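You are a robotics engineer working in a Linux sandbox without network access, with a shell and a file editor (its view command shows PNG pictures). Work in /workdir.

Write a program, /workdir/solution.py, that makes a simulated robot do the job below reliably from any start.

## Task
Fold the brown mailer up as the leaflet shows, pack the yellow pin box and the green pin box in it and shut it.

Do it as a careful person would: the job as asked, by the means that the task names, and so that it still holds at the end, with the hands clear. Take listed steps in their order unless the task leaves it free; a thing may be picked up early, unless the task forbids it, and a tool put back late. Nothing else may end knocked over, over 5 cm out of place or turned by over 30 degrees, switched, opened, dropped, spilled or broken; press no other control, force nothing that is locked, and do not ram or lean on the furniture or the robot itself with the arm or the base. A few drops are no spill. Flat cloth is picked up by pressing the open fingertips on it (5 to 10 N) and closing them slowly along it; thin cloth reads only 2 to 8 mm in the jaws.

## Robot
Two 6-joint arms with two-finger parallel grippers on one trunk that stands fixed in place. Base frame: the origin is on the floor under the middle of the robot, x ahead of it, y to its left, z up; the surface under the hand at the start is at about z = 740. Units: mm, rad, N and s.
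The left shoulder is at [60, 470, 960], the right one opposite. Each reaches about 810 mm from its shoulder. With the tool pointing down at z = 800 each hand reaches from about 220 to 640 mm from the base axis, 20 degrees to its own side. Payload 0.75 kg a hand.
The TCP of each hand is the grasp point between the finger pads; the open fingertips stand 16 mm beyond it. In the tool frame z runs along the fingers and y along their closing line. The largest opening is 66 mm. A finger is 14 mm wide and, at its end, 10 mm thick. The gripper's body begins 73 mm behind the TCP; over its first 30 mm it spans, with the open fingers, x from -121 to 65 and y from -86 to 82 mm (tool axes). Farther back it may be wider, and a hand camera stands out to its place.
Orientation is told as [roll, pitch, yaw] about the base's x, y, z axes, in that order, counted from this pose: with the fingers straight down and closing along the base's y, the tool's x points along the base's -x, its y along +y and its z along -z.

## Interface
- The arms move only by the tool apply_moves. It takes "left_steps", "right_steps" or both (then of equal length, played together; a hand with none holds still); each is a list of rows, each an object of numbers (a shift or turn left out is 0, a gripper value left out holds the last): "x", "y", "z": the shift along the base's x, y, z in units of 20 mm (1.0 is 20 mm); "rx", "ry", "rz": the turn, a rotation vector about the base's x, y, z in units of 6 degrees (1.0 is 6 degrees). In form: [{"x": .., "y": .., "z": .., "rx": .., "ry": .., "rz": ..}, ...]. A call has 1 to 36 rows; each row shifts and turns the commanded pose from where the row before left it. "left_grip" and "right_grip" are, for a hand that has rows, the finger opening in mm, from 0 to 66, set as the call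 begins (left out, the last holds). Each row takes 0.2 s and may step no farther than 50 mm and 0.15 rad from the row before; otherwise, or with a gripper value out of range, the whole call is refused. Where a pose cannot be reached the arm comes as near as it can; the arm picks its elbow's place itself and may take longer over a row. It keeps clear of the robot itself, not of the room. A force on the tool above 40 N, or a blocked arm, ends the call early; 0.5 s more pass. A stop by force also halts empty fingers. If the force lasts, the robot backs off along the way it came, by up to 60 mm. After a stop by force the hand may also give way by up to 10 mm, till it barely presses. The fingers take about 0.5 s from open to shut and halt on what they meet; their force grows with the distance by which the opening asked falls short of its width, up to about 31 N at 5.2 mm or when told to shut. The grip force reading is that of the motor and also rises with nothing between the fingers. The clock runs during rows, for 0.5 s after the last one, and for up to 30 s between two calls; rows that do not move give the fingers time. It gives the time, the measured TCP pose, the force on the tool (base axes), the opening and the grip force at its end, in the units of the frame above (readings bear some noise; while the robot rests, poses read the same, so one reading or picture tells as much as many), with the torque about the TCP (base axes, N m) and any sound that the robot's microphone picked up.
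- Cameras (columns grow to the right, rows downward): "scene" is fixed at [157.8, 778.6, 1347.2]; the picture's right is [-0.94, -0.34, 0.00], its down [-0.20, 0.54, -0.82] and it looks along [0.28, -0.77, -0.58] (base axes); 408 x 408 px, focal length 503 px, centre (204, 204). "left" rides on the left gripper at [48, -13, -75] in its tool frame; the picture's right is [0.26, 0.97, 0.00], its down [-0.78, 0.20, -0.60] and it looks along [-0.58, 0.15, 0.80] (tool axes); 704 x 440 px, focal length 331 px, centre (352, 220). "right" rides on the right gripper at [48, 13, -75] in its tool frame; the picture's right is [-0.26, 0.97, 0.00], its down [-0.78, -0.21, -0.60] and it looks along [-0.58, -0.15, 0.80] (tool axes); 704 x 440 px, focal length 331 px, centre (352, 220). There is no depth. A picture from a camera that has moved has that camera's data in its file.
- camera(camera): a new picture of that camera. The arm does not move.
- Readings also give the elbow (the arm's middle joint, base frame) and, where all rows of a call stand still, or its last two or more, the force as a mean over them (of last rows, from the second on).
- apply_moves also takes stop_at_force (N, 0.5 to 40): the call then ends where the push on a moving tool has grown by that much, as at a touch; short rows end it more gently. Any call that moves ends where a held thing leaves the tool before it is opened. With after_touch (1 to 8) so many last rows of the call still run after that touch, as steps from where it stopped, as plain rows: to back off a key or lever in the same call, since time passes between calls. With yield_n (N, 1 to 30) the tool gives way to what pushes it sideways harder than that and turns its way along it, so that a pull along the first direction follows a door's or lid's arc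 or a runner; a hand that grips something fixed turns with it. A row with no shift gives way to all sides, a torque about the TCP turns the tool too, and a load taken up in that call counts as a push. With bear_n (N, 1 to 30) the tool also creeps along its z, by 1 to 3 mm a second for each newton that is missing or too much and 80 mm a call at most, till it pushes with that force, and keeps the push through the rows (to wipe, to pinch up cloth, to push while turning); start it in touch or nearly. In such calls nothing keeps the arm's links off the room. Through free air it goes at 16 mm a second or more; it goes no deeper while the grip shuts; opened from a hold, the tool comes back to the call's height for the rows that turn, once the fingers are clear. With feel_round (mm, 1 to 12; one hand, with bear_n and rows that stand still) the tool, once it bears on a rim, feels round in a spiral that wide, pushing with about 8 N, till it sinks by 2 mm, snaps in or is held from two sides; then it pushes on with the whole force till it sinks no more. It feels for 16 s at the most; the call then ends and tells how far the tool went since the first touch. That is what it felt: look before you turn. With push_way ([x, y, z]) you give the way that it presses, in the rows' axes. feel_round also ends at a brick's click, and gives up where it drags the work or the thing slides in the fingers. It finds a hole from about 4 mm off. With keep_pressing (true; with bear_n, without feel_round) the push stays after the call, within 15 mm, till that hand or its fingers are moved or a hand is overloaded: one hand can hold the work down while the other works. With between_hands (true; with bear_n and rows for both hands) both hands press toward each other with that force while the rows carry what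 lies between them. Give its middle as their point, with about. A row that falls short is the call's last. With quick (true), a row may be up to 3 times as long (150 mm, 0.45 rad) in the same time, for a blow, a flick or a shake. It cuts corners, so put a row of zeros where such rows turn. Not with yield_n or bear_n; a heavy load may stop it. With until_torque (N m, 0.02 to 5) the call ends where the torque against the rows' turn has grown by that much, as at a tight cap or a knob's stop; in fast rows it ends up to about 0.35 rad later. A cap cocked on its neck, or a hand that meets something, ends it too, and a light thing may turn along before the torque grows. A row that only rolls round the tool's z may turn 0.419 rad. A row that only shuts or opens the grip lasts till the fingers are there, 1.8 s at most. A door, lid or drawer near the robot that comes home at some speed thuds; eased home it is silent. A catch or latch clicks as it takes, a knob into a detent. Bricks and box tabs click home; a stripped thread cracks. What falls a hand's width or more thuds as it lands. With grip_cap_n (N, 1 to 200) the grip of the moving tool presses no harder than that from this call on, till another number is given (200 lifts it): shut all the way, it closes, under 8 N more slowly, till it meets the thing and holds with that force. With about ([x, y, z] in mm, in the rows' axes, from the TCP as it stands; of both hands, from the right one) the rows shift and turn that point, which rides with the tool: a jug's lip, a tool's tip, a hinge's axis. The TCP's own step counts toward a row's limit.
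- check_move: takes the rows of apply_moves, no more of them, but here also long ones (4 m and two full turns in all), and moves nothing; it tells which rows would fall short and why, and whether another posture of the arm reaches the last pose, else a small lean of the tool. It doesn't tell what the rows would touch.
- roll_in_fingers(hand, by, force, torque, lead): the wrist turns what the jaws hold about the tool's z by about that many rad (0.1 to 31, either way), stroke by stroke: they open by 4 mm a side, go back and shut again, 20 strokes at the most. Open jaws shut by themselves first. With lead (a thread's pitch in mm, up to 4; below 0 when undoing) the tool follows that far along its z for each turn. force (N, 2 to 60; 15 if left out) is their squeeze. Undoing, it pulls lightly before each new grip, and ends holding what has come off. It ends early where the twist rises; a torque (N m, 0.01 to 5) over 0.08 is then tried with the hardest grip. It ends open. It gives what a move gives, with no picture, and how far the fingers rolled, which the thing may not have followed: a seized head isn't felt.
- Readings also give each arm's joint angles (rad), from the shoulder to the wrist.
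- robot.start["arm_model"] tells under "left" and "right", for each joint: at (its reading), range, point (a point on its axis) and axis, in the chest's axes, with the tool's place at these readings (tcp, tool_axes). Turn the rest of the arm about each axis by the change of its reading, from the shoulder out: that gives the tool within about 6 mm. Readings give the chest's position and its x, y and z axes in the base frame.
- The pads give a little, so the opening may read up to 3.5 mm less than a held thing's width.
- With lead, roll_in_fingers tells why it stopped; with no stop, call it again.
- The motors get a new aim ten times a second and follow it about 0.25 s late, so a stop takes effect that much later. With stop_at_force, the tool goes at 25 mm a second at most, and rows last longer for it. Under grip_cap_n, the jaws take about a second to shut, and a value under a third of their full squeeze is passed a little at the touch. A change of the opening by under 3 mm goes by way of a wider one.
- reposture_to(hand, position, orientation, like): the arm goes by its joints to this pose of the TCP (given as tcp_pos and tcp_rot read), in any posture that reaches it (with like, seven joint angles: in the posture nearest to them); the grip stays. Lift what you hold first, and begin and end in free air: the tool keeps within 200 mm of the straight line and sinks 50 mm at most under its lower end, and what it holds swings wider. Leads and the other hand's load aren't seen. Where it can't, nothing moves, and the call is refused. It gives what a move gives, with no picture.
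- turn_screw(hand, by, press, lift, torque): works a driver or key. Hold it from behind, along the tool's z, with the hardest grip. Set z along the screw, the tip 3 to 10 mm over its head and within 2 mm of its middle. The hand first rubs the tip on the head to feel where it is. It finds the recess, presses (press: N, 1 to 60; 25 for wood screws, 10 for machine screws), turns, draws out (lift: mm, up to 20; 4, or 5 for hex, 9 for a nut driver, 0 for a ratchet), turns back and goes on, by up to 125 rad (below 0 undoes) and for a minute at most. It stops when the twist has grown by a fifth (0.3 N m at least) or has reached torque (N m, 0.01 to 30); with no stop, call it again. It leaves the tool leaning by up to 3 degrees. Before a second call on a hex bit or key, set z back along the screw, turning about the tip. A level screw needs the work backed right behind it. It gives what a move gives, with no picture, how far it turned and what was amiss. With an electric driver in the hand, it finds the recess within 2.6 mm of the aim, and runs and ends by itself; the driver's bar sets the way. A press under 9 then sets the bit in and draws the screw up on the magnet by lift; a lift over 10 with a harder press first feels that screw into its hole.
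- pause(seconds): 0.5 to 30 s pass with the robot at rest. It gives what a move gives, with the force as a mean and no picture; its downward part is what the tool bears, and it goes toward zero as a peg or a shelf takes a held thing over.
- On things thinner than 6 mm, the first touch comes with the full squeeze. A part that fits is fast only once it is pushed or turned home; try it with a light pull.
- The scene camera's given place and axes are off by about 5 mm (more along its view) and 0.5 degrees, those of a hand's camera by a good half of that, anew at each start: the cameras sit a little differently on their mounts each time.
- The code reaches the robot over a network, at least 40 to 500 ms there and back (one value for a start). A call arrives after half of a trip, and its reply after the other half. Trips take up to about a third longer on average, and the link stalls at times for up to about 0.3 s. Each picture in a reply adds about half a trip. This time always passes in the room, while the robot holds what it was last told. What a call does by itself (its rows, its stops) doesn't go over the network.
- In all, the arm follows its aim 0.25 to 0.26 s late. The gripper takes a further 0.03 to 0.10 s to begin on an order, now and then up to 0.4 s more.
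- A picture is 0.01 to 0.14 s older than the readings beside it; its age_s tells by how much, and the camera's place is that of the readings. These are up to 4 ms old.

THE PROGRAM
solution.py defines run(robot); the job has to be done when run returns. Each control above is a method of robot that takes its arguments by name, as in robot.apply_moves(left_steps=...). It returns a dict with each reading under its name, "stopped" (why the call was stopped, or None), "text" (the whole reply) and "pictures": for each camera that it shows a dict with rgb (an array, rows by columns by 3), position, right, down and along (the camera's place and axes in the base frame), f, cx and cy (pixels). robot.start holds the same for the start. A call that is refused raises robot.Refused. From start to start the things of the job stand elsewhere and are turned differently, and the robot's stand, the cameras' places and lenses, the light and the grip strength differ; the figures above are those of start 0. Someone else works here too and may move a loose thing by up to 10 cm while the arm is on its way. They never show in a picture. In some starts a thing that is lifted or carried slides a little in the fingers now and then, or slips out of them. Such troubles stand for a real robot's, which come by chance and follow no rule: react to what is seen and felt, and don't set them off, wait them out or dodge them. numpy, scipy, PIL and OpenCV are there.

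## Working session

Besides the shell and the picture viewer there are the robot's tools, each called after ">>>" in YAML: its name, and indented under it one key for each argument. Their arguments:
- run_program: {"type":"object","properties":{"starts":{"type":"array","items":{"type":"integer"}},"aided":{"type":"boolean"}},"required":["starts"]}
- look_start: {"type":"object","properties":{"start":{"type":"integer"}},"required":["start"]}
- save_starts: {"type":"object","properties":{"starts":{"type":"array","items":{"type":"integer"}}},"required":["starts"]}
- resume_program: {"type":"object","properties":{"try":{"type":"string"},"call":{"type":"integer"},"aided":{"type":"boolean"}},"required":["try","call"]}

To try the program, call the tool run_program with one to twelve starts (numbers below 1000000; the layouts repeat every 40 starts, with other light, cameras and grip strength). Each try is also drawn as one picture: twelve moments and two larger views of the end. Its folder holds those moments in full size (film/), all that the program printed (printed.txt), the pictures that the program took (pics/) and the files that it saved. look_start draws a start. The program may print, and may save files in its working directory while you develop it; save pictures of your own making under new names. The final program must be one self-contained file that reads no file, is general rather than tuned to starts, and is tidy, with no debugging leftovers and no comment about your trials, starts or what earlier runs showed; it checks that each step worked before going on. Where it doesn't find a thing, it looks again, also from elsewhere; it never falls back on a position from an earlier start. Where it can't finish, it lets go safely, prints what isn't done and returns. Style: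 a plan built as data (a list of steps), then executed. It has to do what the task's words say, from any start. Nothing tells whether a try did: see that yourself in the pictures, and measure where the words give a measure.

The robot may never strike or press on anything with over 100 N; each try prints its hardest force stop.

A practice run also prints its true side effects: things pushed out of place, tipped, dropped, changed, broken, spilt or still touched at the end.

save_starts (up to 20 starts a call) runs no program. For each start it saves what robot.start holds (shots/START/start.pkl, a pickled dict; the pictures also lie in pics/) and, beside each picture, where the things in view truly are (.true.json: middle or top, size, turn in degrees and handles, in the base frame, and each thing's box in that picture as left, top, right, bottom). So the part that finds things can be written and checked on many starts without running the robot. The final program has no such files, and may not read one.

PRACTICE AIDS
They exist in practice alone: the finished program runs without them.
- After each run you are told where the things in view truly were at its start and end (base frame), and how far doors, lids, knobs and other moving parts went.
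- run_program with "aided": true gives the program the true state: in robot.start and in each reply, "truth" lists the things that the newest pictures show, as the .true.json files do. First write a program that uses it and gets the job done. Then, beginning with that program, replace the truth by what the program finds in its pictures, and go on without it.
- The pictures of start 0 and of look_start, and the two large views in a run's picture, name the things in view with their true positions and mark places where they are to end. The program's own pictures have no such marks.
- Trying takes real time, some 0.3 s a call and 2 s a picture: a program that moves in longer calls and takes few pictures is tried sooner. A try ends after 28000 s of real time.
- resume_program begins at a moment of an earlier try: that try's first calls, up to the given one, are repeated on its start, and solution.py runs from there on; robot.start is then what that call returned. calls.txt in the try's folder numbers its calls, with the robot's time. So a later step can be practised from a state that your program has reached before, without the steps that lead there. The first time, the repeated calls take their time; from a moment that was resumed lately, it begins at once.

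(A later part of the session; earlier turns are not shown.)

```bash
cd /workdir && wc -l src/*.py && cat src/g_job.py
```

```text
  245 src/a_kin.py
  124 src/b_hands.py
  229 src/c_vision.py
   78 src/d_mailer.py
  207 src/e_sight.py
  593 src/g_job.py
  160 src/h_pins.py
  150 src/i_plan.py
 1786 total


# ------------------------------------------------------------------ poses of the fingertips

PAD = np.array([[x, y, 0] for x in (-7, 7) for y in (-9.5, 9.5)])      # corners of the shut fingers' end


def tool(pos, lean=0, toward=0, spin=0):
    """Fingers spun about the vertical and then leant over, so that they point down and to the heading toward."""
    return frame(turn(np.radians(lean) * vec(sind(toward), -cosd(toward), 0)) @ rot_z(spin) @ DOWN, pos)


def from_side(hand, x, y, z, lean, spin=-90):
    """A pose that points inward, given for the left hand and mirrored for the right."""
    side = SIDE[hand]
    return tool((x, side * y, z), lean, -90 * side, spin * side)


def against(name, angles, spot, like, off=0):
    """Shut fingers, turned as in the pose like, whose foremost corner touches a spot on a panel's outside."""
    panel = panel_pose(name, angles)
    corners = PAD @ like[:3, :3].T
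    return frame(like[:3, :3], apply(panel, (*spot, -off)) - corners[(corners @ panel[:3, 2]).argmax()])


def shifted(pose, x=0, y=0, z=0):
    return frame(pos=(x, y, z)) @ pose


# ------------------------------------------------------------------ the state of the job

class Job:
    """What is known of the mailer and the pin boxes, and moves given in the mailer's frame."""

    def __init__(self, robot):
        self.hands = Hands(robot)
        self.arms = self.hands.arms
        self.box = None                                 # the mailer's frame
        self.angles = dict.fromkeys(CREASES, 0.0)       # degrees by which each crease is folded
        self.unsure = {}                                # creases to be measured anew, with their possible range
        self.pins = {}                                  # poses of the pin boxes
        self.lost = set()                               # pin boxes whose places are not known

    def where(self, hand):
        return inverse(self.box) @ self.arms[hand].pose

    def move(self, ways, push=None, **options):
        ways = {hand: [self.box @ pose for pose in (way if isinstance(way, list) else [way])]
                for hand, way in ways.items()}
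        push = {hand: self.box[:3, :3] @ force for hand, force in (push or {}).items()}
        self.hands.move(ways, push=push, **options)

    def pinch(self, hand, least, most, what):
        """Shut the fingers and check by their opening that they hold what they should."""
        self.hands.grip({hand: 0})
        if not least <= self.arms[hand].opening <= most:
            raise Trouble("the %s hand has missed the %s" % (hand, what))

    def expect(self, name, likely, least, most):
        self.angles[name] = likely
        self.unsure[name] = (least, most)

    def lookout(self, hand):
        """From where this hand sees the mailer, in the base frame."""
        middle = np.clip(self.box[:3, 3], (310, -80, 0), (420, 40, 1000))
        return shifted(from_side(hand, 70 if self.angles["back wall"] < 30 else -20, 215, 140, 38), *middle)

    def observe(self, hands=HANDS):
        """Look at the mailer from the side with these hands, and update its pose and its creases."""
        away = [hand for hand in hands if self.arms[hand].opening < 60
                or np.linalg.norm(gap(self.arms[hand].pose, self.lookout(hand))[:3]) > 15]
        if away:
            self.hands.move({hand: self.lookout(hand) for hand in away}, step=45, grips=dict.fromkeys(away, 66))
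        if self.measure([self.hands.look(hand) for hand in hands]):
            return
        if len(hands) == 1 or not any(self.measure(views) for views in self.look_around()):
            raise Trouble("the mailer is not to be seen")

    def measure(self, views):
        """Fit the model to these pictures, if need be with more creases in doubt. Returns whether it fits."""
        fit = fit_mailer(views, self.box, self.angles, self.unsure)
        if fit.agreement < 0.8:
            fit = max([fit] + [fit_mailer(views, self.box, self.angles, {name: (-10, 110), **self.unsure})
                               for name in ("back wall", "lid", "tuck flap", "front wall")],
                      key=lambda other: other.agreement + 0.05 * (other is fit))
        if fit.agreement > 0.55:
            self.box, self.angles, self.unsure = fit.box, fit.angles, {}
        return fit.agreement > 0.55

    def look_around(self):
        """Pictures of all cameras, with the hands at one high place after another."""
        for x, y, lean in ((380, 230, 12), (370, 420, 15), (340, 130, 18), (470, 330, 0)):
            with suppress(Trouble):
                self.hands.move({hand: tool((x, SIDE[hand] * y, TABLE + 260), lean, 180) for hand in HANDS}, step=45,
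                                grips=dict.fromkeys(HANDS, 66))
            yield [self.hands.look(name) for name in CAMERAS]

    def check_hold(self, holder):
        """Measure the mailer with the free hand, and make sure that the holder has it where it should."""
        before = self.box
        self.observe([OTHER[holder]])
        if np.linalg.norm(gap(before, self.box)[:2]) > 12:
            raise Trouble("the mailer has moved")


# ------------------------------------------------------------------ moving and holding the mailer

WORK_LINE = -20
NEAR, FAR, MIDDLE = 332, 408, 357      # how far ahead the mailer lies for the back wall, the other walls, the lid


def work_spot(job, x):
    return frame(pos=(x, WORK_LINE, job.box[2, 3]))


def slide_spots(job, hand):
    """Where this hand may press to slide the mailer, best first: x, y, z and the fingers' lean and spin."""
    spots = [(-15, 145), (-15, 185), (35, 185)]
    if job.angles["back wall"] < 10:
        spots += [(35, 145), (78, 112), (-78, 112), (165, 100)]
    return [(*spot, CARD, 36, -90) for spot in spots] + [(10, 190, CARD, 4, -175)]


def slide_track(job, hand, way):
    """This hand's poses for a slide: over its spot, just over it, and on it all along. None if it has no spot."""
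    for x, y, z, lean, spin in slide_spots(job, hand):
        on = [shifted(from_side(hand, 0, -7 * cosd(lean), 7 * sind(lean), lean, spin),
                      *apply(moved(job.box, way * share), (x, SIDE[hand] * y, z)))
              for share in np.linspace(0, 1, int(abs(way[5]) / 0.15) + 2)]
        track = [shifted(on[0], z=60), shifted(on[0], z=8), *on]
        if job.hands.reaches(hand, track, 0.04):
            return track
    return None


def slide(job, target):
    """Press on both sides of the mailer and slide it to the target, or as far toward it as the hands can follow."""
    for share in (1, 0.6, 0.3):
        way = gap(job.box, target) * share
        tracks = {hand: slide_track(job, hand, way) for hand in HANDS}
        if all(tracks.values()):
            break
    else:
        raise Trouble("the mailer lies out of reach")
    job.hands.move({hand: poses[:2] for hand, poses in tracks.items()}, step=35, grips=dict.fromkeys(HANDS, 0))
    job.hands.move({hand: poses[2] for hand, poses in tracks.items()}, step=3, push=dict.fromkeys(HANDS, -12 * UP))
    job.hands.move({hand: poses[3:] for hand, poses in tracks.items()}, step=12,
                   push={hand: 6 * unit((poses[-1] - poses[2])[:3, 3] + 1e-3) - 12 * UP for hand, poses in tracks.items()})
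    job.box = moved(job.box, way)
    job.hands.move({hand: [shifted(poses[-1], z=z) for z in (15, 50)] for hand, poses in tracks.items()}, step=20)


def drag(job, target):
    """Take the mailer by its front wall and move it to the target."""
    hand = "left" if job.box[1, 3] > WORK_LINE - 10 else "right"
    hold_front(job, hand, 0)
    held = inverse(job.box) @ job.arms[hand].goal_pose
    job.hands.move({hand: target @ held}, step=10, touching=[hand])
    job.box = job.arms[hand].pose @ inverse(held)
    job.box = frame(rot_z(heading(job.box)), (*job.box[:2, 3], target[2, 3]))
    let_front_go(job, hand)


def bring(job, x, closely):
    """See to it that the mailer lies squarely at this work spot."""
    for k in range(6):
        target = work_spot(job, x)
        slack = vec(11, 14, np.radians(4.5)) * (0.5 if closely and k == 0 else 1)
        if (abs(gap(job.box, target)[[0, 1, 5]]) < slack).all() or job.angles["lid"] > 25:     # that leaves no hold
            return
        flat = all(job.angles[hand + " outer wall"] < 10 for hand in HANDS)
        (slide if flat else drag)(job, target)
        job.observe()
    raise Trouble("the mailer does not slide into place")


def press_down(job, hand, x, y, opening, lean, force):
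    """Hold the flat card down with the fingertips."""
    def pose(out, above):
        return from_side(hand, x, y + out, CARD + 7 * sind(lean) + above, lean)

    job.move({hand: [pose(70, 40), pose(0, 7)]}, step=35, grips={hand: opening})
    job.move({hand: pose(0, 0)}, step=3)
    job.hands.bear(hand, -force * UP)
    job.check_hold(hand)


def lift_off(job, hand):
    """Take a hand that presses on the card up and away to its side."""
    now = job.where(hand)
    job.move({hand: [shifted(now, z=8), shifted(now, y=SIDE[hand] * 175 - now[1, 3], z=55)]}, step=20)


def wall_offset(angle, height):
    """How far a wall that is folded by this angle stands outside its crease at a height."""
    return height * cosd(angle) / sind(angle)


def hold_front(job, hand, force):
    """Pinch the front wall from above, set it upright and press the mailer on the table with it."""
    def pose(x, z):
        return from_side(hand, x, 48 + 0.4 * (z - 38), z, 35)

    x = -51.5 - wall_offset(job.angles["front wall"], 50)
    job.move({hand: [from_side(hand, x, 130, 115, 35), pose(x, 85), pose(x, 62)]}, step=30, grips={hand: 34})
    job.move({hand: pose(-51.5, 38)}, step=8, settle=1.5)
    job.pinch(hand, 1, 6, "front wall")
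    if force:
        job.hands.bear(hand, -force * UP)
    job.angles["front wall"] = 90
    job.check_hold(hand)


def let_front_go(job, hand):
    job.hands.grip({hand: 24})
    job.move({hand: [from_side(hand, -51.5, 70, 90, 35), from_side(hand, -45, 140, 120, 35)]})


def hold_back(job, hand):
    """Pinch the foot of the lid from the side, and with it set the back wall upright."""
    def pose(x, y):
        return from_side(hand, 52 + x, y, 70 + 0.3 * (y - 72), 64)

    x = wall_offset(job.angles["back wall"], 95)
    job.move({hand: [pose(x - 30, 190), pose(x, 165)]}, step=35, grips={hand: 48})
    job.move({hand: [pose(x, 125), pose(0.8 * x, 95), pose(0, 72)]}, step=12, settle=1.5)
    job.pinch(hand, 1, 6, "lid")
    job.hands.bear(hand, -4 * UP)
    job.angles["back wall"] = 90
    job.check_hold(hand)


def let_back_go(job, hand):
    job.hands.grip({hand: 40})
    job.move({hand: from_side(hand, 52, 175, 105, 64)}, step=20)


# ------------------------------------------------------------------ the front and the back wall

def pry(job, hand, edge, inward, length, spin, force, top):
    """Lift the edge of a flat panel by pushing against it with the side of the shut fingers while they rise."""
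    edge, inward = vec(*edge, 0), vec(*inward, 0)
    toward = np.degrees(np.arctan2(-inward[1], -inward[0]))

    def pose(depth, z):
        return tool(edge + inward * (depth - 9.5) + z * UP, 2, toward, spin)

    def reached():
        point = job.where(hand)[:3, 3]
        return (point - edge) @ inward + 9.5, point[2]

    job.move({hand: pose(-9, 40)}, step=35, grips={hand: 0})
    job.move({hand: pose(-7, 4)}, step=12)
    job.move({hand: pose(-6, -1.5)}, step=2, push={hand: -3 * UP})
    job.move({hand: pose(1, reached()[1] - 0.5)}, step=2, push={hand: 0.8 * force * inward - 4 * UP})
    depth, floor = reached()
    arc = [pose(depth + length * (1 - cosd(a)) + min(a, 6) / 6, floor + length * sind(a))
           for a in (2, 4, 7, 11, 16, *np.linspace(22, top, 5))]
    job.move({hand: arc[:5]}, step=6, push={hand: force * inward})
    job.move({hand: arc[5:]}, step=6, push={hand: force * inward}, touching=[hand])
    depth, z = reached()
    job.move({hand: [pose(depth - 14, z), pose(depth - 16, z + 25)]}, step=10)


def insist(job, hand, pose, push, most, rounds):
    """Push harder toward a pose until the hand gets there or the force is used up."""
    arm = job.arms[hand]
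    for _ in range(rounds):
        error = (job.box @ pose - arm.pose)[:3, 3]
        spare = 35 - np.linalg.norm(job.hands.reply[hand + "_force"])      # the robot gives up at a reading of 40 N
        if np.linalg.norm(error) < 2.5 or spare < 1:
            break
        jac = arm.forward(arm.q)[1][:3]
        more = 0.8 * np.linalg.solve(jac @ (jac / arm.STIFFNESS).T, error) @ job.box[:3, :3]
        push = push + more * min(1, spare / np.linalg.norm(more))
        push *= min(1, most / np.linalg.norm(push))
        job.move({hand: pose}, step=3, push={hand: push})


def crease_force(angle, inward):
    """The force that a wall's crease takes at this angle; inward is the way that the wall folds along x."""
    return 0.058 * angle * vec(inward * sind(angle), 0, cosd(angle))


def lift_wing(job):
    """Bend the lid's right wing up, to have something to take the lid by."""
    press_down(job, "left", 160, 50, 40, 40, 15)
    for k in range(4):
        job.expect("right lid wing", 22, -2, 50)
        pry(job, "right", (166, -128), (0, 1), 46, 0, 11 + k, 48)
        job.observe(["right"])
        if job.angles["right lid wing"] > 14:
            break
    lift_off(job, "left")
    job.observe()
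    if job.angles["right lid wing"] < 12:
        raise Trouble("the lid's wing does not come up")


def raise_lid(job):
    """Take the lid by its wing and swing it up about the back wall's crease."""
    def low(y, z, lean=40):
        return tool((168, y, z), lean, 90) @ frame(pos=(0, 22, 0))

    def wing(wall, bend, out=30):
        """The wrist stops turning a little before the wing does."""
        at, turned = (panel_pose("right lid wing", {"back wall": angle, "right lid wing": bend})
                      @ tool((168, -82 - out, 1.5), 90, 90) for angle in (wall, min(wall, 96)))
        return frame(turned[:3, :3], at[:3, 3])

    job.move({"right": [low(-165, 70), low(-150, 35), low(-140, 10)]}, step=30, grips={"right": 44})
    job.move({"right": low(-138, 5)}, step=3, push={"right": -2 * UP})
    job.expect("right lid wing", 0, -30, 50)
    job.move({"right": [low(-124, 5.5), low(-118, 15, 44), low(-104, 20, 46)]}, step=4, touching=HANDS)
    job.move({"right": wing(0, 44, 28)}, step=8, grips={"right": 0}, touching=HANDS)
    job.pinch("right", 1, 6, "lid's wing")
    job.expect("back wall", 60, 0, 85)
    swing = ((10, 40), (25, 32), (45, 20), (70, 0), (90, -15), (106, -25), (124, -30))
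    job.move({"right": [wing(*at) for at in swing]}, step=10, touching=HANDS)
    job.hands.wait(6)
    job.move({"right": [wing(106, -25), wing(90, -15), wing(72, -5)]}, step=12, touching=HANDS)
    job.hands.grip({"right": 36})
    job.move({"right": wing(70, -5, 85)})


def crease_back(job):
    """Push the back wall over as far as it goes, so that it springs back no farther than upright."""
    def behind(angle, off=0, y=-76):
        lean, toward = np.interp(angle, (64, 110, 155), (61, 58, 50)), np.interp(angle, (110, 155), (121, 112))
        spot = (51.5 + np.interp(angle, (50, 110, 168), (50, 48, 52)), y)
        return against("back wall", {"back wall": angle}, spot, tool((0, 0, 0), lean, toward, toward), off)

    start = job.angles["back wall"]
    job.move({"right": [shifted(behind(start, 14, -185), z=25), behind(start, 14, -160)]}, step=35,
             grips={"right": 0})
    job.move({"right": behind(start, 8)}, step=12)
    job.expect("back wall", 88, 40, 110)
    for ear in ("left back ear", "right back ear"):
        job.expect(ear, -12, -45, 5)
    for part in ((start, 90), (105, 120), (132, 144), (156, 168)):
        push = crease_force(part[-1], -1) + 0.03 * part[-1] * vec(-cosd(part[-1]), 0, -sind(part[-1]))
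        job.move({"right": [behind(a) for a in part]}, step=6, push={"right": push})
    for force in (16, 22):
        job.move({"right": behind(168)}, step=3, push={"right": force * vec(-0.25, 0, -0.97)})
    job.hands.wait(20)
    job.move({"right": [behind(130), behind(110), behind(96), behind(84, 10), behind(84, 22, -165)]}, step=10,
             touching=HANDS)
    lift_off(job, "left")


def fold_back_wall(job):
    if job.angles["back wall"] < 35 and job.angles["right lid wing"] < 14:
        lift_wing(job)
    press_down(job, "left", -40, 84, 50, 52, 19)
    if job.angles["back wall"] < 35:
        raise_lid(job)
        job.observe(["right"])
        if job.angles["back wall"] < 35:
            raise Trouble("the lid has slipped away")
    crease_back(job)


def crease_front(job):
    """Push the lifted front wall over as far as it goes, with the side of the shut fingers."""
    def before(angle, off=0):
        lean = np.interp(angle, (25, 70, 145), (4, 14, 26))
        along, normal = vec(-cosd(angle), 0, sind(angle)), vec(sind(angle), 0, cosd(angle))
        edge = vec(-51.5, 24, 1.5) + 54.8 * along - 1.5 * normal
        corner = edge + 11 * (vec(sind(lean), 0, -cosd(lean)) if angle + lean < 90 else -along)
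        return tool(corner - (9.5 + off) * vec(cosd(lean), 0, sind(lean)), lean, 0,
                    np.interp(angle, (60, 130), (-88, -66)))

    def force(angle):
        return crease_force(angle, 1) + 3.5 * vec(cosd(angle), 0, -sind(angle))

    start = job.angles["front wall"]
    job.move({"right": [FRONT_WAY, shifted(before(start, 10), z=35)]}, step=35, grips={"right": 0})
    job.move({"right": before(start, 7)}, step=10)
    job.expect("front wall", 90, 0, 110)
    for ear in ("left front ear", "right front ear"):
        job.expect(ear, -22, -50, 5)
    job.move({"right": before(start)}, step=6, push={"right": force(start)})
    for part in ((30, 50, 65), (80, 95), (110, 124), (135, 148)):
        angles = [a for a in part if a > start + 5]
        if angles:
            job.move({"right": [before(a) for a in angles]}, step=6, push={"right": force(part[-1])})
    insist(job, "right", before(152), force(148), 24, 3)
    job.hands.wait(25)
    job.move({"right": [before(130), before(110), before(90), before(80, 6), shifted(before(80, 6), z=35)]}, step=10,
             touching=HANDS)
    job.move({"right": FRONT_WAY}, step=35)


FRONT_WAY = tool((-105, -150, 100), 0, 0, -10)      # the right hand passes here on its way round the front wall


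def fold_front_wall(job):
    press_down(job, "left", 17, 86, 4, 52, 19)
    for k in range(5):
        if job.angles["front wall"] > 9:
            break
        job.expect("front wall", 15, -2, 40)
        job.move({"right": FRONT_WAY}, step=45, grips={"right": 0})
        pry(job, "right", (-106.3, 52), (1, 0), 54.8, -90, 9 + k, 46)
        job.move({"right": FRONT_WAY}, step=45)
        job.observe(["right"])
    if job.angles["front wall"] <= 9:
        raise Trouble("the front wall does not come up")
    crease_front(job)
    lift_off(job, "left")


# ------------------------------------------------------------------ the ears and the side walls

def fold_ear(job, hand, end):
    """Sweep an ear inward with one finger and pinch it flat on its wall, from where it springs back square."""
    name, holder, out = "%s %s ear" % (hand, end), OTHER[hand], 1 if end == "back" else -1
    lean, height = (64, 30) if end == "back" else (30, 28)

    def pose(x, y, above=0):
        """The inner finger's face is at x outside the wall."""
        return from_side(hand, out * (52.5 + x + 22), y, height + above, lean)

    if end == "back":
        hold_back(job, holder)
    else:
        hold_front(job, holder, 6)
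    job.move({hand: [pose(0, 200, 60), pose(58, 170, 25)]}, step=35, grips={hand: 44})
    job.move({hand: pose(58, 110)}, step=15)
    job.expect(name, 30, -45, 75)
    job.move({hand: [pose(28, 110), pose(0, 116), pose(-18, 108), pose(-25, 92), pose(-22, 73)]}, step=8)
    job.pinch(hand, 3.3, 9, name)
    job.hands.grip({hand: 44})
    job.move({hand: [pose(-22, 100, 5), pose(-22, 175, 40)]}, step=18)
    job.expect(name, 89, 88, 90)
    (let_back_go if end == "back" else let_front_go)(job, holder)


def nudge_back_wall(job, hand):
    """Push the lid a little forward, so that the back wall stands upright."""
    def pose(x, y):
        return from_side(hand, x, y, 113, 55)

    job.move({hand: [pose(40, 190), pose(105, 160), pose(100, 108)]}, step=35, grips={hand: 0})
    job.move({hand: [pose(70, 108), pose(50, 106)]}, step=10)
    job.move({hand: [pose(62, 108), pose(75, 112)]}, step=4)
    job.move({hand: [pose(78, 165), pose(20, 195)]}, step=35)
    job.angles["back wall"] = 88


def fold_side_wall(job, hand):
    """Scoop a side flap up, roll it over the ears, squeeze it and press it down until its tab clicks home."""
    holder, side = OTHER[hand], SIDE[hand]
    creases = [hand + " " + part for part in ("outer wall", "wall top", "inner wall")]

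    def pose(y, z, lean, spin=-180):
        return from_side(hand, -22, y, z, lean, spin)

    hold_front(job, holder, 0)
    if job.angles["back wall"] < 87:
        nudge_back_wall(job, hand)
    held = inverse(job.box) @ job.arms[holder].goal_pose
    tilted = frame(pos=(0, -side * 93, 0)) @ frame(rot_x(side * 7)) @ frame(pos=(0, side * 93, 2)) @ held
    job.move({hand: pose(240, 50, 45, -90)}, step=35, grips={hand: 0})
    for crease in creases:
        job.expect(crease, 45, 0, 105)
    job.move({holder: tilted, hand: pose(230, 12, 45, -90)}, step=8)
    job.move({hand: [pose(200, 13, 45, -90), pose(198, 26, 45, -90), pose(183, 46, 45, -90)]}, step=8)
    job.move({holder: held}, step=4)
    job.move({hand: [pose(155, 70, 25, -125), pose(122, 85, 12, -170)]}, step=10)
    job.move({hand: [pose(122, 85, 12), pose(100, 78, 12)]}, step=8, grips={hand: 56})
    job.move({hand: [pose(91, 58, 12), pose(88, 42, 5)]}, step=6)
    job.move({hand: [pose(83, 28, 0), pose(82, 14, -6)]}, step=5, grips={hand: 36})
    clicks = job.hands.clicks
    job.move({hand: pose(88, 16, -3)}, grips={hand: 0}, touching=[hand])
    job.pinch(hand, 5, 16, "side wall")
    job.move({hand: pose(89.7, 16, 0)}, step=3, touching=[hand])
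    job.hands.grip({hand: 0}, grip_cap_n=5)
    height = job.where(hand)[2, 3]
    for k in range(6):
        if job.hands.clicks == clicks:
            job.move({hand: pose(89.7, height - 1.5 * k, 0)}, step=1, push={hand: -(8 + 2 * k) * UP})
    job.hands.grip({hand: 26}, grip_cap_n=200)
    job.move({hand: [pose(88, 72, 0), pose(150, 110, 15, -140)]}, step=20)
    if job.hands.clicks > clicks:
        for crease, angle in zip(creases, (90, 80, 99)):
            job.expect(crease, angle, angle - 1, angle + 1)
    let_front_go(job, holder)


# ------------------------------------------------------------------ the lid

def bend_tuck(job):
    """Take the tuck flap from the side and roll it well forward."""
    def pose(angle, y=58, out=28):
        bent = panel_pose("tuck flap", {"back wall": job.angles["back wall"], "tuck flap": angle})
        upright = panel_pose("tuck flap", {"back wall": 90})
        return bent @ inverse(upright) @ from_side("right", 51.5, y, 156.1 + out, 86, 90)

    hold_front(job, "left", 10)
    start = job.angles["tuck flap"]
    way = [from_side("right", 10, 210, 170, 40, 0), pose(start, 150)]
    job.move({"right": way}, step=35, grips={"right": 40})
    job.move({"right": pose(start)}, step=15, settle=1.5)
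    job.pinch("right", 1, 6, "tuck flap")
    job.expect("tuck flap", 60, 0, 90)
    roll = [pose(a) for a in (*np.linspace(start, 122, 7)[1:], 105, 85, 65)]
    job.move({"right": roll}, step=10, touching=HANDS)
    job.hands.grip({"right": 30})
    job.move({"right": [pose(65, 150), *way[:1]]}, step=25)
    let_front_go(job, "left")


def bend_wing(job, hand):
    """Sweep a wing inward with one finger and pinch it on the lid."""
    name = hand + " lid wing"

    def pose(x, y, above=0):
        """The inner finger's face is at x behind the lid."""
        return from_side(hand, 53 + x + 22, y, 96 + above, 55)

    hold_front(job, OTHER[hand], 10)
    job.move({hand: [pose(-22, 180, 40), pose(25, 160, 15)]}, step=35, grips={hand: 44})
    job.move({hand: pose(25, 110)}, step=15)
    job.expect(name, 30, -30, 80)
    job.move({hand: [pose(-3, 108), pose(-20, 100), pose(-27, 85, 6), pose(-22, 62, 12)]}, step=8)
    job.pinch(hand, 3.3, 9, name)
    job.hands.wait(3)
    job.hands.grip({hand: 44})
    job.move({hand: [pose(-22, 95, 25), pose(-22, 175, 50)]}, step=18)
    job.expect(name, 102, 100, 104)
    let_front_go(job, OTHER[hand])


def tuck_lid_in(job):
    """Straddle the lid's edge and draw it down. The nearer finger guides the tuck flap in behind the front wall."""
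    def finger_on(name, angles, x, lean, finger, off=0):
        """The nearer (-1) or the farther (1) fingertip touches a panel's outside."""
        spot = apply(panel_pose(name, {"back wall": 90, **angles}), (x, 4, -off))
        tilt = rot_x(np.interp(angles["lid"], (10, 50), (18, 0)))
        return frame(tilt, spot) @ tool((0, 0, 0), lean, 0, 90) @ frame(pos=(0, 20 * finger, 0))

    def on_tuck(lid, tuck, off=0, wall=90):
        x, lean = np.interp(lid, (5, 25), (228, 235)), np.interp(lid, (10, 65), (-4, 17))
        return finger_on("tuck flap", {"back wall": wall, "lid": lid, "tuck flap": tuck}, x, lean, -1, off)

    def on_lid(lid, off=0):
        return finger_on("lid", {"lid": lid}, 170, np.interp(lid, (70, 86), (15, -2)), 1, off)

    def backstop(off, y=15):
        return against("back wall", {"back wall": 90}, (95.5, y), tool((0, 0, 0), 60, -108, -108), off)

    def follow_backstop():
        job.box = job.box @ frame(pos=((job.where("left") - backstop(0))[0, 3], 0, 0))

    wall, lid, tuck = (job.angles[name] for name in ("back wall", "lid", "tuck flap"))
    over = on_tuck(lid, tuck, 15, wall)
    job.move({"right": [tool((-20, -150, 200), 15, 45, 90), shifted(over, z=15), over]}, step=35, grips={"right": 40},
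             settle=2)
    job.expect("lid", 86, -10, 95)
    job.expect("tuck flap", 92, 30, 110)
    way = [on_tuck(lid, tuck, 0, wall), on_tuck(lid + 2, 100, 0, wall + 1)]
    job.move({"right": way + [on_tuck(angle, 102) for angle in (15, 27, 38) if angle > lid + 5]}, step=7)
    if np.linalg.norm(gap(job.arms["right"].pose, job.arms["right"].goal_pose)[:3]) > 12:
        raise Trouble("the lid does not follow the fingers")
    job.move({"left": [shifted(backstop(20, 170), z=30), backstop(12)]}, step=30, grips={"left": 0})
    job.move({"left": backstop(-3)}, step=3)
    follow_backstop()
    for lid, tuck in ((45, 118), (52, 118), (60, 118), (69, 114))[int(lid > 50) + int(lid > 60):]:
        push = vec(-cosd(lid + tuck), 0, -sind(lid + tuck)) * 4.5
        job.move({"right": on_tuck(lid, tuck), "left": backstop(0)}, step=3,
                 push={"right": push, "left": vec(-push[0], 0, 0)})
        follow_backstop()
    job.move({"right": [on_lid(angle) for angle in (72, 79, 87)]}, step=3, push={"right": -9 * UP})
    insist(job, "right", on_lid(87), -9 * UP, 18, 2)
    job.move({"right": on_lid(86, 50), "left": [backstop(8), backstop(25, 170)]}, step=12)


def press_lid_home(job):
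    """Press on the lid's front edge until the fingertips rest on the front wall as well."""
    def pose(z):
        return tool((-45, -4, z), 0, 0, 90)

    top = 68 + 100 * cosd(job.angles["lid"])
    job.move({"right": [tool((-30, -130, 135), 15, 45, 90), pose(top + 18), pose(top)]}, step=30, grips={"right": 0},
             settle=2)
    job.expect("lid", 90, 50, 95)
    job.move({"right": pose(55)}, step=3, push={"right": -7 * UP})
    job.hands.wait(3)
    job.move({"right": pose(105)}, step=12)
    job.observe()
    if job.angles["back wall"] + job.angles["lid"] < 177:
        raise Trouble("the lid stands open")
```

```bash
cd /workdir && cat src/h_pins.py src/i_plan.py
```

```text
# ------------------------------------------------------------------ the pin boxes

def work_area(job):
    """Corners of the convex patches of table over which the blank slides or the hands come low."""
    way = gap(job.box, work_spot(job, NEAR))
    places = [moved(job.box, way * share) for share in np.linspace(0, 1, 12)]
    places += [work_spot(job, x) for x in np.linspace(NEAR, FAR + 15, 6)]
    patches = [apply(place, np.c_[corners, np.zeros(len(corners))])[:, :2]
               for place in places for corners in PANELS.values()]
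    return patches + [np.array([(x, WORK_LINE + y) for x, y in ((372, -280), (525, -280), (525, 280), (372, 280))])]


def clearance(patches, pin):
    """How far a pin box with this pose keeps from the patches."""
    rim = apply(pin, [(x, y, 0) for x in np.linspace(-37.5, 37.5, 5) for y in (-24, 0, 24)])[:, :2]
    return min(-cv2.pointPolygonTest(patch.astype(np.float32), tuple(map(float, point)), True)
               for patch in patches for point in rim)


def grasp(pin, spin, lean, roll, above):
    """Fingers across a pin box, turned to the heading spin and leaning along it."""
    return frame(rot_z(spin) @ rot_x(roll), pin[:3, 3] + above * UP) @ tool((0, 0, 0), lean, 180)


def choose_grasp(job, hand, pin, leans, spare=0.1):
    """The spin, lean and roll with which this hand reaches the pin box, or None."""
    side = SIDE[hand]
    spins = [-side * ((-side * heading(pin) - 10) % 180 + 10 + extra) for extra in (0, -180, 180)]
    for lean, roll in leans:
        for spin in spins:
            way = approach(job, hand, pin, spin, lean, roll) + [grasp(pin, spin, lean, roll, 5)]
            if -100 < -side * spin < 215 and job.hands.reaches(hand, way, spare):
                return spin, lean, roll
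    return None


def approach(job, hand, pin, spin, lean, roll):
    """The way from where the hand is to above a pin box, with its turn taken in two halves."""
    over = grasp(pin, spin, lean, roll, 75)
    now = job.arms[hand].pose
    middle = (now[:3, 3] + over[:3, 3]) / 2 * vec(1, 1, 0) + max(now[2, 3], over[2, 3] + 50) * UP
    spun = (SIDE[hand] * heading(now @ frame(DOWN)) + 240) % 360 - 240
    return [tool(middle, 0, 0, (spin + SIDE[hand] * spun) / 2), over]


def pick(job, name, hand, leans):
    """Take a pin box up. Returns how it is held."""
    for _ in range(4):
        pin = job.pins[name]
        held = choose_grasp(job, hand, pin, leans) or choose_grasp(job, hand, pin, leans, 0)
        if held is None:
            raise Trouble("the %s pin box is out of reach" % name)
        job.hands.move({hand: approach(job, hand, pin, *held)}, step=40, grips={hand: 66})
        see_pin(job, name, hand)
        off = gap(pin, job.pins[name])
        if np.linalg.norm(off[:2]) < 30 and abs(off[5]) < 0.3:
            break
    pin, held = job.pins[name], (held[0] + np.degrees(off[5]), *held[1:])
    job.hands.move({hand: grasp(pin, *held, 26)}, step=15, settle=1.5)
    job.hands.move({hand: grasp(pin, *held, 5)}, step=8)
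    job.hands.ease(hand)
    job.lost.add(name)
    job.pinch(hand, 43, 50, name + " pin box")
    return held


def carry(job, name, hand, way, **options):
    job.hands.move({hand: way}, **options)
    if job.arms[hand].opening < 40:
        raise Trouble("the %s pin box has slipped out" % name)


PACKING = [(16, 0)]
ANY_LEAN = [(16, 0), (0, 0), (-16, 0), (30, 0), (-30, 0)] + [(lean, roll) for lean in (0, 25, -25) for roll in (12, -12)]


def hand_for(job, name):
    return "left" if job.pins[name][1, 3] > WORK_LINE else "right"


def out_of_the_way(job, name):
    pin = job.pins[name]
    return clearance(work_area(job), pin) > 10 and choose_grasp(job, hand_for(job, name), pin, PACKING) is not None


def park(job, name):
    """Set a pin box down beside the work area, where it is easy to take up again."""
    hand = hand_for(job, name)
    side = SIDE[hand]
    taken = work_area(job) + [apply(pin, PIN_CORNERS[:4])[:, :2] for other, pin in job.pins.items() if other != name]
    spots = [frame(pos=(312, WORK_LINE + side * y, job.box[2, 3])) for y in range(260, 520, 10)]
    spot = next((spot for spot in spots if clearance(taken, spot) > 20), spots[-1])
    spin, lean, roll = pick(job, name, hand, ANY_LEAN)
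    pin = job.pins[name]
    middle = frame(pos=(pin[:3, 3] + spot[:3, 3]) / 2)
    carry(job, name, hand, [grasp(pin, spin, lean, roll, 28), grasp(middle, spin / 2, lean, roll, 28),
                            grasp(spot, 0, lean, roll, 28)], step=20)
    carry(job, name, hand, grasp(spot, 0, lean, roll, 6), step=6)
    job.hands.ease(hand)
    job.hands.grip({hand: 66})
    job.pins[name] = spot
    job.hands.move({hand: grasp(spot, 0, lean, roll, 75)}, step=25)
    see_pin(job, name, hand)


def is_packed(job, name):
    x, y, _ = (inverse(job.box) @ job.pins[name])[:3, 3]
    return abs(x) < 35 and abs(y) < 70


def pack(job, name):
    """Lay a pin box in its half of the mailer."""
    hand = hand_for(job, name)
    side = SIDE[hand]
    spin, lean, roll = pick(job, name, hand, PACKING)
    pin, final = job.pins[name], heading(job.box) - 180 * side
    inside = [(inverse(job.box) @ job.pins[other])[1, 3] for other in job.pins if is_packed(job, other)]
    half = -32 * np.sign(side * inside[0]) if inside else 32
    floor = 16 if inside and abs(inside[0]) < 17 else 0       # on top of the other, if that has come to lie in the middle

    def pose(x, y, z, turned=final):
        return grasp(job.box @ frame(pos=(x, side * y, 0)), turned, lean, roll, z)

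    x, y, _ = (inverse(job.box) @ pin)[:3, 3]
    x, y = min(x, 60), max(side * y, 290 + 0.5 * np.clip(x + 40, 0, 100))      # where it can turn clear of the lid
    carry(job, name, hand, [grasp(pin, spin, lean, roll, 48), pose(x, y, 48, spin),
                            pose(x, y, 48, (spin + final) / 2), pose(-20, 260, 48), pose(-25, 160, 48)], step=30)
    carry(job, name, hand, [pose(-20, 145, 78), pose(-8, half, 78)], step=25)
    carry(job, name, hand, pose(4, half, floor + 28), step=12, settle=1.5)
    job.hands.move({hand: pose(4, half, floor + 8.5)}, step=5)
    job.hands.ease(hand)
    job.hands.grip({hand: 56})
    job.pins[name] = frame(rot_z(final), pose(4, half, floor + CARD)[:3, 3])
    job.hands.move({hand: pose(-6, half, 88)}, step=15)
    see_pin(job, name, hand)
    job.move({hand: from_side(hand, -30, 150, 130, 15, -135)}, step=35)


def see_pin(job, name, hand):
    """Measure a pin box with the hand that stands over it."""
    job.lost.add(name)
    pin = spot_pin([job.hands.look(hand)], name, job.pins[name][2, 3])
    if pin is None:
        raise Trouble("the %s pin box is not where it should be" % name)
    job.lost.remove(name)
    job.pins[name] = slid(pin, 0, 0, 180 * round((heading(job.pins[name]) - heading(pin)) / 180))


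def find_pins(job, *pictures):
    """Look for the lost pin boxes, in the pictures at hand and then from other places."""
    rounds = chain(pictures, job.look_around())
    while job.lost:
        views = next(rounds, None)
        if views is None:
            raise Trouble("the %s pin box is nowhere to be seen" % min(job.lost))
        for name in sorted(job.lost):
            job.pins[name] = spot_pin(views, name, job.box[2, 3])
        job.lost = {name for name in job.lost if job.pins[name] is None}


# ------------------------------------------------------------------ finding things, and getting clear

SURVEY = (((60, 60), 150, 0, 10, 0), ((40, 60), 130, -60, 0, -25), ((60, 40), 140, -85, 15, -5),
          ((30, 60), 110, -25, -15, -10))     # spot aimed at, height, and the tool's yaw, pitch and roll


def survey_pose(job, hand, spot, height, yaw, pitch, roll):
    """A hand that cannot go as far as it should turns its camera toward the spot instead."""
    side = SIDE[hand]
    rot = rot_x(roll * side) @ rot_z(yaw * side) @ rot_y(pitch) @ DOWN
    ray = rot @ vec(-0.3, 0, 0.95)
    sight = ray * height / -ray[2]
    wanted = apply(job.box, (spot[0], side * spot[1], 0)) - sight
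    wanted[:2] = max(wanted[0], 290), side * max(side * wanted[1], side * job.box[1, 3] + 175)
    pos = vec(wanted[0], side * max(side * wanted[1], 20), wanted[2])
    reach = (pos - job.arms[hand].points[0]) * vec(1, 1, 0)
    pos -= unit(reach) * max(0, 0.65 * (np.linalg.norm(reach) - 500))
    return frame(turn(0.8 * np.cross(unit(sight), unit(wanted + sight - pos))) @ rot, pos)


def survey(job):
    """Look at the flat blank from several sides, and from that measure the arms' errors and the blank's pose."""
    views = []
    for stop in SURVEY:
        job.hands.move({hand: survey_pose(job, hand, *stop) for hand in HANDS}, step=45,
                       grips=dict.fromkeys(HANDS, 66))
        views += [job.hands.look(hand) for hand in HANDS]
    own = {hand: [view for view in views if view.name == hand] for hand in HANDS}
    fingers = {hand: (own[hand][0], *fit_fingers(own[hand])) for hand in HANDS}
    before = {arm: (arm.offset, arm.mount) for arm in job.arms.values()}
    box = job.box
    for reaches in ((40, 30, 20, 12, 8, 5, 4, 4), (20, 12, 8, 5, 4, 4)):
        fits = [(view, *fit_blank(view, inverse(box) @ view.pose, reaches)) for view in views]
        sightings = [(view, camera, info) for view, camera, info, agreeing, seen in fits
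                     if agreeing > max(60, 0.6 * seen)]
        box = calibrate(job.arms, box, sightings, fingers)
    good = [view.name for view, camera, _ in sightings
            if np.linalg.norm((view.pose @ inverse(camera) - box)[:3, 3]) < 0.03 * np.linalg.norm(camera[:3, 3])]
    if min(map(good.count, HANDS)) < 2 or len(good) < 6:
        for arm, (offset, mount) in before.items():
            arm.offset, arm.mount = offset, mount
        raise Trouble("the blank is not where it was seen")
    job.box = box
    learn_casts(views, box)
    return views


def find_things(job):
    """Find the blank, survey it, and find the pin boxes."""
    first = [] if job.box is not None else [[View(job.hands.robot.start["pictures"][name], job.arms, name, job.hands.casts)
                                             for name in CAMERAS]]
    for views in chain(first, job.look_around()):
        box = spot_blank(views)
        if box is not None:
            break
    else:
        raise Trouble("the mailer is nowhere to be seen")
    job.box = box
    learn_casts(views, box)
    views += survey(job)
    job.lost = set(PIN_COLOURS)
    find_pins(job, views)


def get_clear(job):
    """Let go, and take both hands back along their fingers and out to their sides."""
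    for hand, arm in job.arms.items():
        if job.lost and 40 < arm.opening < 52:      # a pin box is set down, not dropped
            with suppress(Trouble):
                job.hands.move({hand: shifted(arm.pose, z=job.box[2, 3] + 6 - arm.pose[2, 3])}, step=4, stop_at_force=15)
    job.hands.grip({hand: min(66, arm.opening + 24) for hand, arm in job.arms.items()}, grip_cap_n=200)
    for hand in HANDS if job.box is not None else ():
        now = job.where(hand)
        if now[2, 3] > 110 and SIDE[hand] * now[1, 3] > 170:
            continue
        back = now @ frame(pos=(0, 0, -55))
        aside = shifted(back, y=SIDE[hand] * max(0, 190 - SIDE[hand] * back[1, 3]), z=max(0, 120 - back[2, 3]))
        for pose in (back, aside):
            with suppress(Trouble):
                job.move({hand: pose}, step=15)


# ------------------------------------------------------------------ the plan

Step = namedtuple("Step", "title spot action arguments done")


def folded(name, least):
    return lambda job, *_: job.angles[name] >= least


def side_locked(job, hand):
    return job.angles[hand + " outer wall"] > 80 and job.angles[hand + " inner wall"] > 80


PLAN = [
    Step("find the mailer and the pin boxes", None, find_things, (), None),
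    *[Step("move the %s pin box aside" % name, None, park, (name,), out_of_the_way) for name in PIN_COLOURS],
    Step("lay the blank straight", NEAR, survey, (), None),
    Step("fold the back wall up", NEAR, fold_back_wall, (), folded("back wall", 76)),
    Step("fold the front wall up", FAR, fold_front_wall, (), folded("front wall", 76)),
    *[Step("fold the %s %s ear in" % (hand, end), FAR, fold_ear, (hand, end), folded("%s %s ear" % (hand, end), 80))
      for end in ("back", "front") for hand in HANDS],
    *[Step("roll the %s side wall in" % hand, FAR, fold_side_wall, (hand,), side_locked) for hand in HANDS[::-1]],
    *[Step("pack the %s pin box" % name, MIDDLE, pack, (name,), is_packed) for name in PIN_COLOURS],
    Step("bend the tuck flap", MIDDLE, bend_tuck, (), folded("tuck flap", 48)),
    *[Step("bend the %s wing" % hand, MIDDLE, bend_wing, (hand,), folded(hand + " lid wing", 87)) for hand in HANDS],
    Step("tuck the lid in", MIDDLE, tuck_lid_in, (), folded("lid", 72)),
    Step("press the lid home", MIDDLE, press_lid_home, (), None),
]
ATTEMPTS = 6


def carry_out(job, step):
    """Work at a step until it is seen to be done."""
    reason = "it does not hold"
    for attempt in range(ATTEMPTS):
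        if step.done and step.done(job, *step.arguments):
            return
        try:
            if step.spot:
                bring(job, step.spot, closely=attempt > 0)
            step.action(job, *step.arguments)
            if step.spot:
                job.observe()
            if not step.done:
                return
        except Trouble as trouble:
            reason = str(trouble)
            get_clear(job)
            if step.spot:
                job.observe()
            find_pins(job)
    if not (step.done and step.done(job, *step.arguments)):
        raise Trouble(reason)


def run(robot):
    job = Job(robot)
    for k, step in enumerate(PLAN):
        try:
            carry_out(job, step)
        except (Trouble, robot.Refused) as trouble:
            with suppress(Trouble, robot.Refused):
                get_clear(job)
            print("Stopped: %s. Not done: %s." % (trouble, "; ".join(rest.title for rest in PLAN[k:])))
            return
    print("The mailer is folded, packed and shut.")
```

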